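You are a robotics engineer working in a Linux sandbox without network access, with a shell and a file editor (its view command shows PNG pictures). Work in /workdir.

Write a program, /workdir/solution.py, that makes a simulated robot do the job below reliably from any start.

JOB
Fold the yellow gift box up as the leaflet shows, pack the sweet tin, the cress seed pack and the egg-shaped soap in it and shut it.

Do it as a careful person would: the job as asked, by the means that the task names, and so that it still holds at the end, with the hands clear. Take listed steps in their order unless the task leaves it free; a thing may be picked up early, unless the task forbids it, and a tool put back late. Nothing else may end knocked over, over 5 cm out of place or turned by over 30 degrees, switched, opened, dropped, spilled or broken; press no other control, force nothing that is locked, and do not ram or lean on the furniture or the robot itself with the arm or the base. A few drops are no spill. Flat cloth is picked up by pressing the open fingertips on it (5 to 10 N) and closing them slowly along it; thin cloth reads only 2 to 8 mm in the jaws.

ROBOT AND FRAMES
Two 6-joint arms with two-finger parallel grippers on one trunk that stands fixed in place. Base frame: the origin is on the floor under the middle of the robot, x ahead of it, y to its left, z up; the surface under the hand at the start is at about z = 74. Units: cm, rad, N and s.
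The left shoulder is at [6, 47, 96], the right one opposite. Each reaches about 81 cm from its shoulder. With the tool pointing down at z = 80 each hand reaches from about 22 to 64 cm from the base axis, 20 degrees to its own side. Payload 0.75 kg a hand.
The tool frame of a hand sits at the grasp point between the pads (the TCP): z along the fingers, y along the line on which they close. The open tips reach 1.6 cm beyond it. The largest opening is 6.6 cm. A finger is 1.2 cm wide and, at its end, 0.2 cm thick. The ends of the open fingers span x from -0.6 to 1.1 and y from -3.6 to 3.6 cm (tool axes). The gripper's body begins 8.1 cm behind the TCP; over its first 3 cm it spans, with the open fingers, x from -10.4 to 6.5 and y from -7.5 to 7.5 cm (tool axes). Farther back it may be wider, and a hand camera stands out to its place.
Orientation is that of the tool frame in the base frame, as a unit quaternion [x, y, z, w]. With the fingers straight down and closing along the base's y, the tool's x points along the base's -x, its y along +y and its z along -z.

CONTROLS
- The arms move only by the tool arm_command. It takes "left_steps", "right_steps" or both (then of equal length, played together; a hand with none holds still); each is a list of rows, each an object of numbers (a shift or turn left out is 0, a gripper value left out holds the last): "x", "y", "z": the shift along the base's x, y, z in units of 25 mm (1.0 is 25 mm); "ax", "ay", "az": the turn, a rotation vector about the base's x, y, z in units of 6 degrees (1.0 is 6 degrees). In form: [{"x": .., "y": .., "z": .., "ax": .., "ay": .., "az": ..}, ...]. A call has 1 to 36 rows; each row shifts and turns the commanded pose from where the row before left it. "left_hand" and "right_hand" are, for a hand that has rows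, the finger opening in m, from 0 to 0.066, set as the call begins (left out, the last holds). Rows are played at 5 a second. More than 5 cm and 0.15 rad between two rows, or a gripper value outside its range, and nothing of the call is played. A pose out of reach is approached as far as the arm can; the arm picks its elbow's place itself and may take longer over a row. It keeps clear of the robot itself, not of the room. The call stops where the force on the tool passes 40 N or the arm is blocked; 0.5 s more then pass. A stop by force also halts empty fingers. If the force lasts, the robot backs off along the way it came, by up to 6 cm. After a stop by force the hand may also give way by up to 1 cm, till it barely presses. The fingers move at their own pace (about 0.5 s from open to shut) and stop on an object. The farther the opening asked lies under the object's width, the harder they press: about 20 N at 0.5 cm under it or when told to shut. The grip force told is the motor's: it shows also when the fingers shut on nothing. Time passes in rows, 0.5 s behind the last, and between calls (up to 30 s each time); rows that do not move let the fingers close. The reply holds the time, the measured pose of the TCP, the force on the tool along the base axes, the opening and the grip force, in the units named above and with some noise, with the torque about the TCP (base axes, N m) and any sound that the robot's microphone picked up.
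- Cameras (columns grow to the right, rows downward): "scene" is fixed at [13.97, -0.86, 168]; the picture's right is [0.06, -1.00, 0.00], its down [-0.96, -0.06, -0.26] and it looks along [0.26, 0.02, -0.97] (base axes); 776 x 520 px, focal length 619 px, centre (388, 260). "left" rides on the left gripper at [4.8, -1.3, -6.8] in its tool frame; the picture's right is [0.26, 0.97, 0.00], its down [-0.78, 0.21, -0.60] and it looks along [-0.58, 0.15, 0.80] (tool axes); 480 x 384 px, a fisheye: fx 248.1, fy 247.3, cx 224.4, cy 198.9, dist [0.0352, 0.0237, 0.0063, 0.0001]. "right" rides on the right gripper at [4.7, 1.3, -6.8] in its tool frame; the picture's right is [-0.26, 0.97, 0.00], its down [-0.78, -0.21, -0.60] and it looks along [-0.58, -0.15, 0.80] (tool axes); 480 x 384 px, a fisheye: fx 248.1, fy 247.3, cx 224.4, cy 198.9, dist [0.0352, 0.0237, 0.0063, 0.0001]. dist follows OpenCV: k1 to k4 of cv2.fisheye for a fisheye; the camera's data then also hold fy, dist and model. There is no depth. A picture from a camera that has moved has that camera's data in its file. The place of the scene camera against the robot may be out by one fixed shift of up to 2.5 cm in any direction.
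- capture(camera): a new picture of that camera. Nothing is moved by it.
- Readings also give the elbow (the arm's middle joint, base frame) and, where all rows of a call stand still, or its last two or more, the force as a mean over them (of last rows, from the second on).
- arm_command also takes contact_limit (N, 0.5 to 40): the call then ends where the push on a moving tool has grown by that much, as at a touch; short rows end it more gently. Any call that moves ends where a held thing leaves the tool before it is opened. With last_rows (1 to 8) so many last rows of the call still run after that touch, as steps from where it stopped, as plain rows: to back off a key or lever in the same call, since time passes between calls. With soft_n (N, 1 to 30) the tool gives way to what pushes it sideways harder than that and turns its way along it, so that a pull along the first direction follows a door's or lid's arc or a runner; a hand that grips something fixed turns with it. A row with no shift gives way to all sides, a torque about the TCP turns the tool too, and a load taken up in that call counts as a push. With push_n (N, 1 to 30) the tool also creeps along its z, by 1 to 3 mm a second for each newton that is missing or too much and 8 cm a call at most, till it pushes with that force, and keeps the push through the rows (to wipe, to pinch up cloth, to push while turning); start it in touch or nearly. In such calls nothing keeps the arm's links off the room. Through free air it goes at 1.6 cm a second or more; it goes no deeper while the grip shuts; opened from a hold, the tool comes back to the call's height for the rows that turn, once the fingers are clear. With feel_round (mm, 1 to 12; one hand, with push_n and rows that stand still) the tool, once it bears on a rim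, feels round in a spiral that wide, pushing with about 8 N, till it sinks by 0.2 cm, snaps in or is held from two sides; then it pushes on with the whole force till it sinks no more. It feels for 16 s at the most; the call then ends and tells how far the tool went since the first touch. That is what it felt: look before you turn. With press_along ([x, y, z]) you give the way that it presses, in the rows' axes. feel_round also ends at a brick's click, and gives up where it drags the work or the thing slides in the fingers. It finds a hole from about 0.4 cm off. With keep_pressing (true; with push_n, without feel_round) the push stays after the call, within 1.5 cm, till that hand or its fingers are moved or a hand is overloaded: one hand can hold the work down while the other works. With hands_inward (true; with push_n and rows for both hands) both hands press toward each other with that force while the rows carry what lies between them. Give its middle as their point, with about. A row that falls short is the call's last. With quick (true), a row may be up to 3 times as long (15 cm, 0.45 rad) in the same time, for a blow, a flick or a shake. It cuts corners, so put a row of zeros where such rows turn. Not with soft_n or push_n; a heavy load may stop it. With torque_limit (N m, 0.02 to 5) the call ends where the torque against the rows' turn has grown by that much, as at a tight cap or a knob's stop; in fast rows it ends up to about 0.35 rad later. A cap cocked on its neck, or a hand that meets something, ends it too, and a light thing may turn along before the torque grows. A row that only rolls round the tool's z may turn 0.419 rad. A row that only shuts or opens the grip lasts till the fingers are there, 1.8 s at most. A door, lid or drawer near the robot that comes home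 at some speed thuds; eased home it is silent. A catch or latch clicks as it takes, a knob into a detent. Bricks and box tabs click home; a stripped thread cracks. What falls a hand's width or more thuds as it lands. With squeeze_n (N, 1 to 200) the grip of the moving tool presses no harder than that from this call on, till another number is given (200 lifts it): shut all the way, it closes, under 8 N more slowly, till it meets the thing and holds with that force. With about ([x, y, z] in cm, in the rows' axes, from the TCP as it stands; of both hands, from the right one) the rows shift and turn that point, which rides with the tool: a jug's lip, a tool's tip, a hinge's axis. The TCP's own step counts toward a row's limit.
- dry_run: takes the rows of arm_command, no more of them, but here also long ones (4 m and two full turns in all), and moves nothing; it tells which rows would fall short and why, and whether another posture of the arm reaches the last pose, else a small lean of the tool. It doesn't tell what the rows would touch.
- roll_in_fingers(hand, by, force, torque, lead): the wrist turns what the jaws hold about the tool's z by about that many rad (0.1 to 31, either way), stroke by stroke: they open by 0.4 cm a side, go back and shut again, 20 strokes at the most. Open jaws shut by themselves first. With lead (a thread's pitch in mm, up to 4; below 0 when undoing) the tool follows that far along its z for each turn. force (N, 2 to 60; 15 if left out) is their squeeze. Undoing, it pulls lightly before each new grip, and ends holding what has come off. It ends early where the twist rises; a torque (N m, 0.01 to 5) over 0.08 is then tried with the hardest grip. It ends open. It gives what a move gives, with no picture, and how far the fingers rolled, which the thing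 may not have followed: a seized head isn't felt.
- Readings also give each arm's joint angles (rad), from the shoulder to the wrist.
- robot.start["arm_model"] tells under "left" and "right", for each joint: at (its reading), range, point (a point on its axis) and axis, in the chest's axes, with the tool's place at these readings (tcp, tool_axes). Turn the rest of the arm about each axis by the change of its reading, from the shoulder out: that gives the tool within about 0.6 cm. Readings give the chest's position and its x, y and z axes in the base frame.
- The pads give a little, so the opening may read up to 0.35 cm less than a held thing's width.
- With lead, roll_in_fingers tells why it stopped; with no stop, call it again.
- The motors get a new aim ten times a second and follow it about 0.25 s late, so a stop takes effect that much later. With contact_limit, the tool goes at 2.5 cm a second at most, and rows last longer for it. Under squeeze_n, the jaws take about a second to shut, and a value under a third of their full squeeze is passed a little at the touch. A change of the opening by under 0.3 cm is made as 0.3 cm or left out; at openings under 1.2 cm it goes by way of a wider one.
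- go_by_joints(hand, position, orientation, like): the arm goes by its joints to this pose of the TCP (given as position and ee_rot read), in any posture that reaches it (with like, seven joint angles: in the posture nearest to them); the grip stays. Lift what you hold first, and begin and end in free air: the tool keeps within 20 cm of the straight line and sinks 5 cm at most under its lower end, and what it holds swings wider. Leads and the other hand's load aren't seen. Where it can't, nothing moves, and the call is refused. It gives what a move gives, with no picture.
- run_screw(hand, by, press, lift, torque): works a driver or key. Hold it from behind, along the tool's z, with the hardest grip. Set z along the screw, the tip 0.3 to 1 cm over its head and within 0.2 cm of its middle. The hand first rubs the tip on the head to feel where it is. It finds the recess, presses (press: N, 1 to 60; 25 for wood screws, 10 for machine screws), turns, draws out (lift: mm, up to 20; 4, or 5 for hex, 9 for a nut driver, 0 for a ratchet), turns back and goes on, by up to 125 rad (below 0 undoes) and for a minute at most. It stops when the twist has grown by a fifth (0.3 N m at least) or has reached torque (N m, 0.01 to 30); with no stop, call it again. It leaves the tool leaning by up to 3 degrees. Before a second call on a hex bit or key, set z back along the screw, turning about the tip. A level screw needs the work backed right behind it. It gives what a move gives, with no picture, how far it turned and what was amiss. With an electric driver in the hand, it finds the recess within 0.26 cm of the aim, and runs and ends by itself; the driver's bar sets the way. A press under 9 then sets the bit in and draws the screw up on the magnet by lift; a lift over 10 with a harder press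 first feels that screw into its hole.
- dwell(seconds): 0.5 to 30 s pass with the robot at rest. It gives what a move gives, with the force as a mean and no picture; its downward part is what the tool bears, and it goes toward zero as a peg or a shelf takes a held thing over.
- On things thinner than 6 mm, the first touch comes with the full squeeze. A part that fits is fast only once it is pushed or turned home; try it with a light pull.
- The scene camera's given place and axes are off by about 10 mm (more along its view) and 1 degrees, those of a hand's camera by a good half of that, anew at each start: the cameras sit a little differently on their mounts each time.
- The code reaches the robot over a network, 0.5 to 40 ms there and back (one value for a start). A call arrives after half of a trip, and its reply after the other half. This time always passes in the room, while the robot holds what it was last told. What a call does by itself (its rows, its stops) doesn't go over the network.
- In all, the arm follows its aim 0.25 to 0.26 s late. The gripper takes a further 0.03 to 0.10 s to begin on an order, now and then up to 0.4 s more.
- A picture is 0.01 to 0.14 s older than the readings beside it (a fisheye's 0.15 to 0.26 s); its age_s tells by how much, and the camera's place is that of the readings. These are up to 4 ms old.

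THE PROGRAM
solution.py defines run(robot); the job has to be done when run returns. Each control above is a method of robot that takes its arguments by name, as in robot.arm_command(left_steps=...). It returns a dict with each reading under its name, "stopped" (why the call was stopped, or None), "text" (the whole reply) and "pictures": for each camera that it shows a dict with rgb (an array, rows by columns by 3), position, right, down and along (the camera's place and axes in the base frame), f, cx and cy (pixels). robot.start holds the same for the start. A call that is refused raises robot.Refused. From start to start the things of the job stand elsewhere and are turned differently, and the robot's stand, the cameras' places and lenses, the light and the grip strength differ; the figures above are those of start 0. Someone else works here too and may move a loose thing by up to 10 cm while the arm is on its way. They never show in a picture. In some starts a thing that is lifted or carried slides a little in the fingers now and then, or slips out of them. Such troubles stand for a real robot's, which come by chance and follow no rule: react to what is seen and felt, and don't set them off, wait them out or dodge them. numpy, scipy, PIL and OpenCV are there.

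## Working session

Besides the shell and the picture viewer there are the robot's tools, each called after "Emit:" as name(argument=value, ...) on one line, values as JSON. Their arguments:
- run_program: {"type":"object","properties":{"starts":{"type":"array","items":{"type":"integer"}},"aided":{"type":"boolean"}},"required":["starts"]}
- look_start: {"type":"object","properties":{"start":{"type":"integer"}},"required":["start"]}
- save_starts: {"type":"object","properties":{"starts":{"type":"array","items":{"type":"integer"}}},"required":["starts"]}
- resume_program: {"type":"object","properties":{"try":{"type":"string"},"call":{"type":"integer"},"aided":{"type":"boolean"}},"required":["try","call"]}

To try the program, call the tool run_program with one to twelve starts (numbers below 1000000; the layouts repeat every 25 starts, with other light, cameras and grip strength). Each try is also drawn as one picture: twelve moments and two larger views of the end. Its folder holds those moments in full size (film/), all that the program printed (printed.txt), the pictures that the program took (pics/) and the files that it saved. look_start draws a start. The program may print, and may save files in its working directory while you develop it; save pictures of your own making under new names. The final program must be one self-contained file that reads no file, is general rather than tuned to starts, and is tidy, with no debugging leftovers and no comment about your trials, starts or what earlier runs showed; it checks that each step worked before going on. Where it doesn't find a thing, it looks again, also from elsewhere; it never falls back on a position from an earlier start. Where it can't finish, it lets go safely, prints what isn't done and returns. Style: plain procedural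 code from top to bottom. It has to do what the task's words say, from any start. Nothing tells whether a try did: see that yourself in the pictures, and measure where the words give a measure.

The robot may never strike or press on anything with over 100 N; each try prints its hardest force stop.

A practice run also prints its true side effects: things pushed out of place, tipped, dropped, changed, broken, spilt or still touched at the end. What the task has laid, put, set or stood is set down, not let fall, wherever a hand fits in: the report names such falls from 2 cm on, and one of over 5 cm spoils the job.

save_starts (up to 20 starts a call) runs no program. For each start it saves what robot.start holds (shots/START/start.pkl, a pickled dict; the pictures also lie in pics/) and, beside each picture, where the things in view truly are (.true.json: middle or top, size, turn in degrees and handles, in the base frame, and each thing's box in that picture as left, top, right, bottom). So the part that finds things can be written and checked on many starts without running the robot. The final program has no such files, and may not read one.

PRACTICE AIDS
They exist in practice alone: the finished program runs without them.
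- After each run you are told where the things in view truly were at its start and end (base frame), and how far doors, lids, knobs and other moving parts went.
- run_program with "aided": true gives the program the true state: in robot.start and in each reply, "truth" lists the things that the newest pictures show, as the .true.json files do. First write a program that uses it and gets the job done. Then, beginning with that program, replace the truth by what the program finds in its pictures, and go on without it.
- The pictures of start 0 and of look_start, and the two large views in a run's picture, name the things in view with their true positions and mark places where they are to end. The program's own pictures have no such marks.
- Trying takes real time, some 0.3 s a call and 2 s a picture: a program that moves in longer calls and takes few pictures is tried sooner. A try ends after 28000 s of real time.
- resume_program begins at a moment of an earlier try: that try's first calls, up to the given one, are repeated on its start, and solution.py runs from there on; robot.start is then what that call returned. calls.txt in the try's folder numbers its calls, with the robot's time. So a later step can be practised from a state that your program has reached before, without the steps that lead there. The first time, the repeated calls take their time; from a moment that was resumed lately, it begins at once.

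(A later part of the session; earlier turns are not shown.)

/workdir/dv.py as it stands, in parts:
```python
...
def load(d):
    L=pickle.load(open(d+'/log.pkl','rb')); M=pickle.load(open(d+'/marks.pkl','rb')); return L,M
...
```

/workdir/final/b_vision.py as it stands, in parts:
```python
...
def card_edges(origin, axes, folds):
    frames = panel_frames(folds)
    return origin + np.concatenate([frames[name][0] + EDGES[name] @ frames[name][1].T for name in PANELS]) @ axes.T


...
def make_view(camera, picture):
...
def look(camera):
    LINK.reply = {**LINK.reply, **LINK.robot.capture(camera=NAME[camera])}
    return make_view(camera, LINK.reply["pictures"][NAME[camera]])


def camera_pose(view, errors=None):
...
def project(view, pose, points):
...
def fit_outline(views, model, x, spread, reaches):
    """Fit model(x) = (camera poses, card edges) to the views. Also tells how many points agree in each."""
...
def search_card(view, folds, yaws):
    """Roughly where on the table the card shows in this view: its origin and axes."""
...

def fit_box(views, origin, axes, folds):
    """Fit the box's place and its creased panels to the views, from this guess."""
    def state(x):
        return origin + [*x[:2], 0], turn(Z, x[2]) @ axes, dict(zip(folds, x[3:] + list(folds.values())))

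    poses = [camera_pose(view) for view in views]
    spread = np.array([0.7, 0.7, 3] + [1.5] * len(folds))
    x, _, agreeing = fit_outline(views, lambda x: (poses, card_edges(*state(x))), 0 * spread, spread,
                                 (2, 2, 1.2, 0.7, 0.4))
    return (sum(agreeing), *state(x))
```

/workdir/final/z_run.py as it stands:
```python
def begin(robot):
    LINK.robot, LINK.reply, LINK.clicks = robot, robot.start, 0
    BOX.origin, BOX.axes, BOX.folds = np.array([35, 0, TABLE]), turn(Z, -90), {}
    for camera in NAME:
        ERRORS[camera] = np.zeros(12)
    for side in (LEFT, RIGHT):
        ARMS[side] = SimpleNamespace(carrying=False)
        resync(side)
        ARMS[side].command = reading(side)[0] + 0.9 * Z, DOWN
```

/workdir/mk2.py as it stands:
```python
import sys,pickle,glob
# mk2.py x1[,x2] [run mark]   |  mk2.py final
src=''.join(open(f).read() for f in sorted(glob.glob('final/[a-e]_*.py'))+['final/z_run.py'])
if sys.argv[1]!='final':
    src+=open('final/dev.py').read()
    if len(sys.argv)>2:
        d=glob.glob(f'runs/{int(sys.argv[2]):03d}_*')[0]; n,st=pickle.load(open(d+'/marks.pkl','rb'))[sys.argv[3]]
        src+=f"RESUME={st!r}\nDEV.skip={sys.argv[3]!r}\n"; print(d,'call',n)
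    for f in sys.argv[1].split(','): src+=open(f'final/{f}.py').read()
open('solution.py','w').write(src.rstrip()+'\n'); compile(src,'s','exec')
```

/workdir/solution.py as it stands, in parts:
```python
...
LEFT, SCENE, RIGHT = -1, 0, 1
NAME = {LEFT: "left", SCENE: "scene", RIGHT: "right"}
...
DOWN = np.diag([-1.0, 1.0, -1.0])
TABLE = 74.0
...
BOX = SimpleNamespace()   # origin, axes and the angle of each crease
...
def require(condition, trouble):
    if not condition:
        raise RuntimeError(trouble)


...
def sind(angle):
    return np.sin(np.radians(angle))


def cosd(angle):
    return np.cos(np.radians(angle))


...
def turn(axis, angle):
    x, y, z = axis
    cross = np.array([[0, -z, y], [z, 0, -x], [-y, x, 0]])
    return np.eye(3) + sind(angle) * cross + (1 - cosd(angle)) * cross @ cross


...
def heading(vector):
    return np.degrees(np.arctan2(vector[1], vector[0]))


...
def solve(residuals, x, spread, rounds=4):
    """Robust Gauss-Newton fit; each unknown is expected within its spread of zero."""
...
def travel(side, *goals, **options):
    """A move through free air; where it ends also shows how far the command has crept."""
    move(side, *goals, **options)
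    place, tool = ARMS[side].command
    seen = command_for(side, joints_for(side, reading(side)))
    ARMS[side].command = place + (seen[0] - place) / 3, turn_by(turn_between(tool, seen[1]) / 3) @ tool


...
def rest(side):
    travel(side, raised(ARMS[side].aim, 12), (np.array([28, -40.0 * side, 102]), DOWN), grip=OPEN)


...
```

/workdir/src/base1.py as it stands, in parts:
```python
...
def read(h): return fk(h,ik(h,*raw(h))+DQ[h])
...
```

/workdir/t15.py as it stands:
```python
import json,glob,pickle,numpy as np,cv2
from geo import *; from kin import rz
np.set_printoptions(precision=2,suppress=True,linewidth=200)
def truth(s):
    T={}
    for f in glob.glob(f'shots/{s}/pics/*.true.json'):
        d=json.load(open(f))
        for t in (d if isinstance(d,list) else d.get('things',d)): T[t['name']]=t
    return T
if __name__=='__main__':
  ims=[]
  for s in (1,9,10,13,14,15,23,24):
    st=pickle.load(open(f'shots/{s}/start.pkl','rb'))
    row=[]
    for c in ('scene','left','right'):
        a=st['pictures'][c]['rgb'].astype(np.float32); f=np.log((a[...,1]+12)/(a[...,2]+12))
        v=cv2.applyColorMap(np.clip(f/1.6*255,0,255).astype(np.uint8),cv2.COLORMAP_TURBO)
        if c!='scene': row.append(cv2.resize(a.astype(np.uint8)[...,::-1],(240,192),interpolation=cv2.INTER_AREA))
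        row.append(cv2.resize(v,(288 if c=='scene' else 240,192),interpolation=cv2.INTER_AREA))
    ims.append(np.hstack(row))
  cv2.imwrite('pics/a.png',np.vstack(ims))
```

View /workdir/pics/a.png

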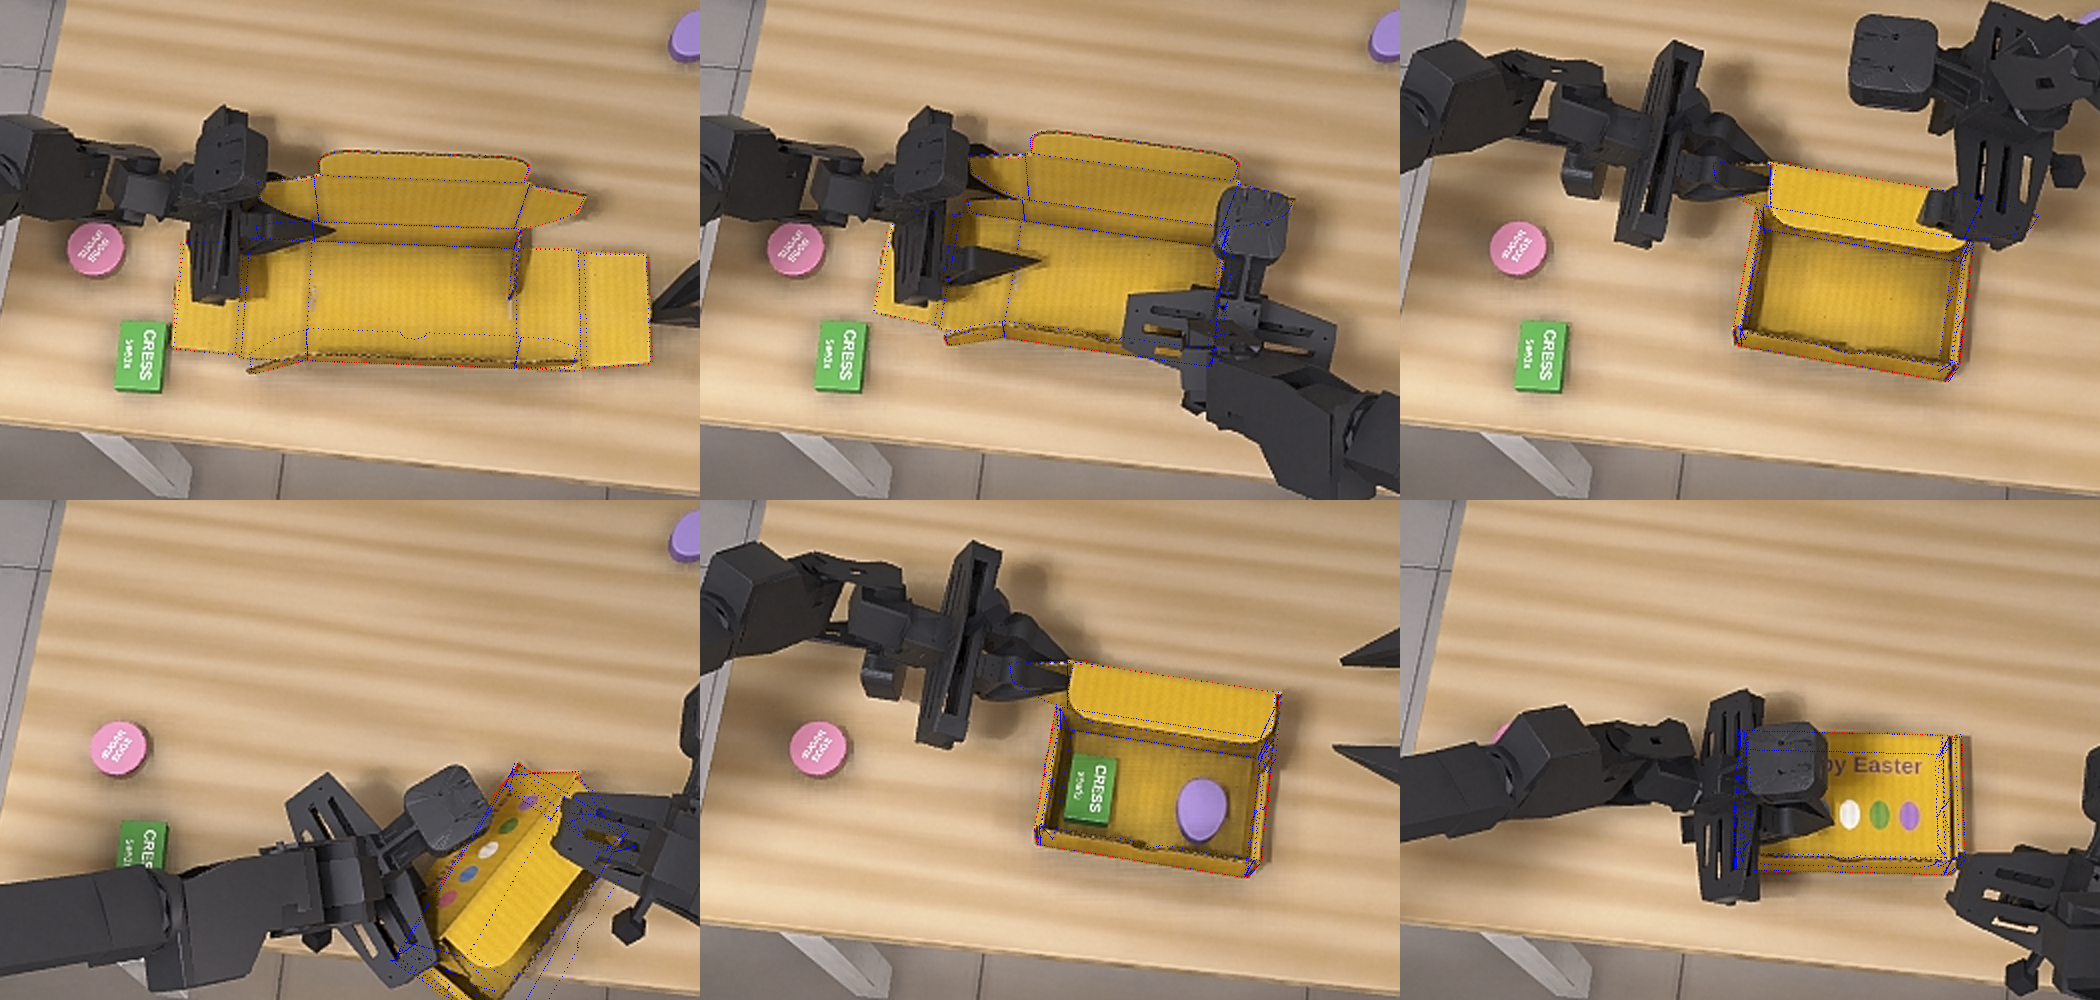

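```bash
cd /workdir && python - <<'E'
s=open('final/b_vision.py').read()
s=s[:s.index('def fit_box')]+'''def fit_box(views, origin, axes, folds):
    """Fit the box's place and its loose creases to the views, from this guess."""
    loose = [name for name in folds if name not in BOX.locked]

    def state(x):
        bent = {name: folds[name] + change for name, change in zip(loose, x[3:])}
        return origin + [*x[:2], 0], turn(Z, x[2]) @ axes, {**folds, **bent}

    poses = [camera_pose(view) for view in views]
    spread = np.array([0.7, 0.7, 3] + [0.8 if name in ("front", "back") else 2.0 for name in loose])
    x, _, agreeing = fit_outline(views, lambda x: (poses, card_edges(*state(x))), 0 * spread, spread,
                                 (2, 2, 1.2, 0.7, 0.4))
    return (sum(agreeing), *state(x))


def locate(*hands):
    """Bring the box's place up to date; returns the crease angles seen."""
    for cameras in ((SCENE, *hands), (SCENE, LEFT, RIGHT)):
        views = [look(camera) for camera in cameras]
        found = search_card(views[0], BOX.folds, heading(BOX.axes[:, 0]) + np.arange(-45, 46, 5))
        near, afar = (fit_box(views, *guess, BOX.folds) for guess in ((BOX.origin, BOX.axes), found))
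        agreeing, origin, axes, folds = afar if afar[0] > 1.15 * near[0] else near
        if agreeing > 120:
            BOX.origin, BOX.axes = origin, axes
            return folds
    require(False, "the box can't be made out")


THINGS = {"sweet tin": (4.6, 4.6), "cress seed pack": (3.6, 5.5), "soap": (4.0, 5.4)}  # width and length
THING_HEIGHT = 1.85
PLACES = {}  # thing -> x, y and the heading of its width, as last seen


def thing_colours(view, name):
    """Masks of the pixels that surely, and that perhaps, show this thing."""
    if name == "cress seed pack":
        return (view.red < -0.2) & (view.yellow > 0.25), (view.red < -0.1) & (view.yellow > 0.12)
    magenta, warm = view.red - view.yellow, view.red + view.yellow > 0.07
    return (magenta > 0.3) & (warm == (name == "sweet tin")), magenta > 0.19


def fit_thing(name, seen, eye):
    """Fit the thing's shape to the points, level with its top, that it hides from the eye."""
    angles = np.arange(0, 360, 10)
    ways = np.stack([cosd(angles), sind(angles)], 1)
    shape = (np.sign(ways.round(3)) if name == "cress seed pack" else ways) * THINGS[name] / 2
    extent = (seen @ ways.T).max(0)
    fits = []
    for yaw in (0, 45, 90, 135):
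        guess = np.array([*seen.mean(0), yaw])

        def residuals(x):
            top = guess[:2] + x[:2] + shape @ turn(Z, guess[2] + x[2])[:2, :2].T
            foot = top + (eye[:2] - top) * THING_HEIGHT / (eye[2] - TABLE)
            return ((np.vstack([top, foot]) @ ways.T).max(0) - extent) / 0.3

        x = solve(residuals, np.zeros(3), np.array([3, 3, 40.0]), 6)
        fits.append((0.3 * np.sqrt(np.mean(residuals(x)**2)), tuple(guess + x)))
    return min(fits)


def spot_thing(view, name):
    """Note where the thing lies if this view shows all of it; tells whether it did."""
    pose = camera_pose(view)
    sure, perhaps = thing_colours(view, name)
    sure = cv2.morphologyEx(sure.astype(np.uint8), cv2.MORPH_OPEN, np.ones((3, 3)))
    count, labels = cv2.connectedComponents(cv2.dilate(sure, np.ones((7, 7))))
    labels = (labels * perhaps).astype(np.float32)
    x, y = np.meshgrid(np.arange(10, 85, 0.15), np.arange(-70, 55, 0.15))
    grid = np.dstack([x, y, np.full_like(x, TABLE + THING_HEIGHT)])
    labels = cv2.remap(labels, project(view, pose, grid).astype(np.float32), None, cv2.INTER_NEAREST)
    blobs = (grid[labels == label, :2] for label in range(1, count))
    fits = [fit_thing(name, blob, pose[0]) for blob in blobs if 8 < len(blob) * 0.15**2 < 50]
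    if not fits or min(fits)[0] > 0.3:
        return False
    PLACES[name] = np.array(min(fits)[1])
    return True


def find_thing(name):
    """Look for the thing from where the cameras are, then from more and more places."""
    if any(spot_thing(look(camera), name) for camera in (SCENE, RIGHT, LEFT)):
        return
    rest(LEFT)
    rest(RIGHT)
    for x, y, yaw in ((32, -45, 0), (36, -18, 0), (36, 18, 0), (30, -18, 85), (30, 18, -85), (30, 42, -70)):
        side = RIGHT if y < 0 else LEFT
        travel(side, *[(np.array([x, y, 96.0]), turn(Z, yaw) @ DOWN)] * 3)
        seen = any(spot_thing(look(camera), name) for camera in (side, SCENE))
        rest(side)
        if seen:
            return
    require(False, f"the {name} can't be found")


'''
open('final/b_vision.py','w').write(s)
s=open('final/z_run.py').read()
s=s.replace("BOX.origin, BOX.axes, BOX.folds = np.array([35, 0, TABLE]), turn(Z, -90), {}","BOX.origin, BOX.axes, BOX.folds, BOX.locked = np.array([35, 0, TABLE]), np.eye(3), {}, set()\n    PLACES.clear()")
open('final/z_run.py','w').write(s)
E
python mk2.py x1; cat > t23.py <<'E'
from dv import *
import solution,time
from t15 import truth
_f=fit_thing; R=[]
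def ft(*a): r=_f(*a); R.append(r[0]); return r
solution.fit_thing=ft
O={}
for s in range(25):
    st=pickle.load(open(f'shots/{s}/start.pkl','rb')); begin(SimpleNamespace(start=st)); T=truth(s); T['soap']=T['egg-shaped soap']
    for c in NAME:
        v=make_view(c,st['pictures'][NAME[c]])
        for n in THINGS:
            R.clear(); t=time.time(); ok=spot_thing(v,n); t=time.time()-t
            e=(np.linalg.norm(PLACES[n][:2]-T[n]['centre'][:2]),(PLACES[n][2]-T[n]['yaw']+(90 if n[0]=='c' else 0)+90)%180-90) if ok else (0,0)
            if R: O.setdefault((n,c==0),[]).append(f"{min(R)*100:.0f}"+(f"!{s}d{e[0]:.0f}" if e[0]>5 else '')+(f"!{s}y{e[1]:.0f}" if abs(e[1])>9 and 'tin' not in n else ''))
for k,v in O.items(): print(k,' '.join(v))
print(t)
E
python t23.py; python -c "
import pickle
for d in ('023','030','034','039','045'):
  L=pickle.load(open(f'runs/{d}_start17/log.pkl','rb')); print(d,{k:round(v) for k,v in pickle.loads(L[-1]['state'])['A'].items() if abs(v)>.6})"; grep -hE 'raised|around|handover|released' runs/023*/printed.txt;  grep -hE 'out|down|rest' runs/030*/printed.txt runs/024*/printed.txt | head -8; grep -h 'free' runs/039*/printed.txt
```

```text
('sweet tin', False) 9 63 6 22 9 88 27 8 44 13 39 4 88 6 7 140 8 54 6 20 12 86 9 37 21 36 24 46 12 49 11 24 12 40 6 6 13 9 8!23d6 34 8
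('cress seed pack', False) 16 69 9 21 21 27 18 20 22 41 21 19 20 32 50 130 30 80 145 39 24 21 53 11 57 14 30 9 31 31 16 31 74 181 69 20 29!23d6 25 7 207
('sweet tin', True) 28 12 16 13 13 11 9 16 9 14 13 16 59 9 13 10 13!21d6 15 9 10
('cress seed pack', True) 19 21 25 18 9 27 22 11 28 25 20 15 24 20 17 22 80 20 20 82 37 21!21d6 32 22 15
('soap', True) 9 10 8 106 11 15!7y13 41 8 12 10 11 6 16!16y19 39 9!18y-9 11 9 21!21d6!21y-23 8 6 7
('soap', False) 17!0y9 12 12 13 8 8 17 8 64 28!9d5 38 11 14 109 13 44 12 15 18!18y-17 19 40 10 14 11 20 7
0.04460763931274414
023 {'lbe': 1, 'rbe': 95, 'row': 1, 'B': 90}
030 {'lbe': -1, 'lfe': -16, 'liw': 1, 'low': 1, 'lwt': 1, 'rbe': 94, 'riw': 4, 'rwt': 41, 'B': 91, 'F': 79}
034 {'lbe': 89, 'lfe': 89, 'liw': 103, 'low': 90, 'lwt': 76, 'rbe': 90, 'rfe': 90, 'riw': 98, 'row': 90, 'rwt': 83, 'B': 90, 'F': 89}
039 {'lbe': 90, 'lfe': 89, 'liw': 91, 'low': 90, 'lwt': 88, 'rbe': 90, 'rfe': 89, 'riw': 91, 'rlw': 91, 'row': 90, 'rwt': 88, 'B': 91, 'F': 89, 'llw': 91, 'lid': 91, 'tuck': 88}
045 {'lbe': 90, 'lfe': 89, 'liw': 91, 'low': 90, 'lwt': 88, 'rbe': 90, 'rfe': 89, 'riw': 91, 'rlw': 91, 'row': 90, 'rwt': 88, 'B': 91, 'F': 89, 'llw': 91, 'lid': 91, 'tuck': 89}
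28 raised o0.08 f33.2 (30.7, -2.5, 74.3, -84.0, 2) B=92 lbe=1 rbe=-6 row=2
30 around (30.7, -2.5, 74.3, -84.0, 2) 
32 handover o0.08 f32.7 (30.9, -2.4, 74.3, -85.0, 2) rbe=-8
34 released (31.1, -2.5, 74.3, -84.0, 1) B=90 rbe=4
79 rest (39.3, 1.0, 74.2, -77.0, 1) F=89 lfe=-16 rfe=-16
90 rfe rest (39.5, 1.0, 74.3, -77.0, 1) rfe=5 riw=1
101 down (37.9, 0.5, 74.1, -86.0, 0) B=91 low=1 riw=6 row=2 rwt=6
64 out (39.1, 1.4, 76.7, -77.0, 11) B=87 lwt=4 rfe=4
67 down (39.0, 0.9, 74.2, -78.0, 1) B=89 lfe=1 liw=1 low=1 lwt=1
  >> 68 ["right hand out of reach, approached as far as the arm can: row 35 (row 35: the arm would meet the robot's body; short by 0.7 cm and 0.017 rad)"]
77 rest (39.4, 1.0, 74.2, -77.0, 1) F=58
88 rfe rest (39.4, 1.0, 74.2, -77.0, 1) rfe=70
319 free (38.5, -2.5, 74.1, -93.0, 0) rwt=88
```

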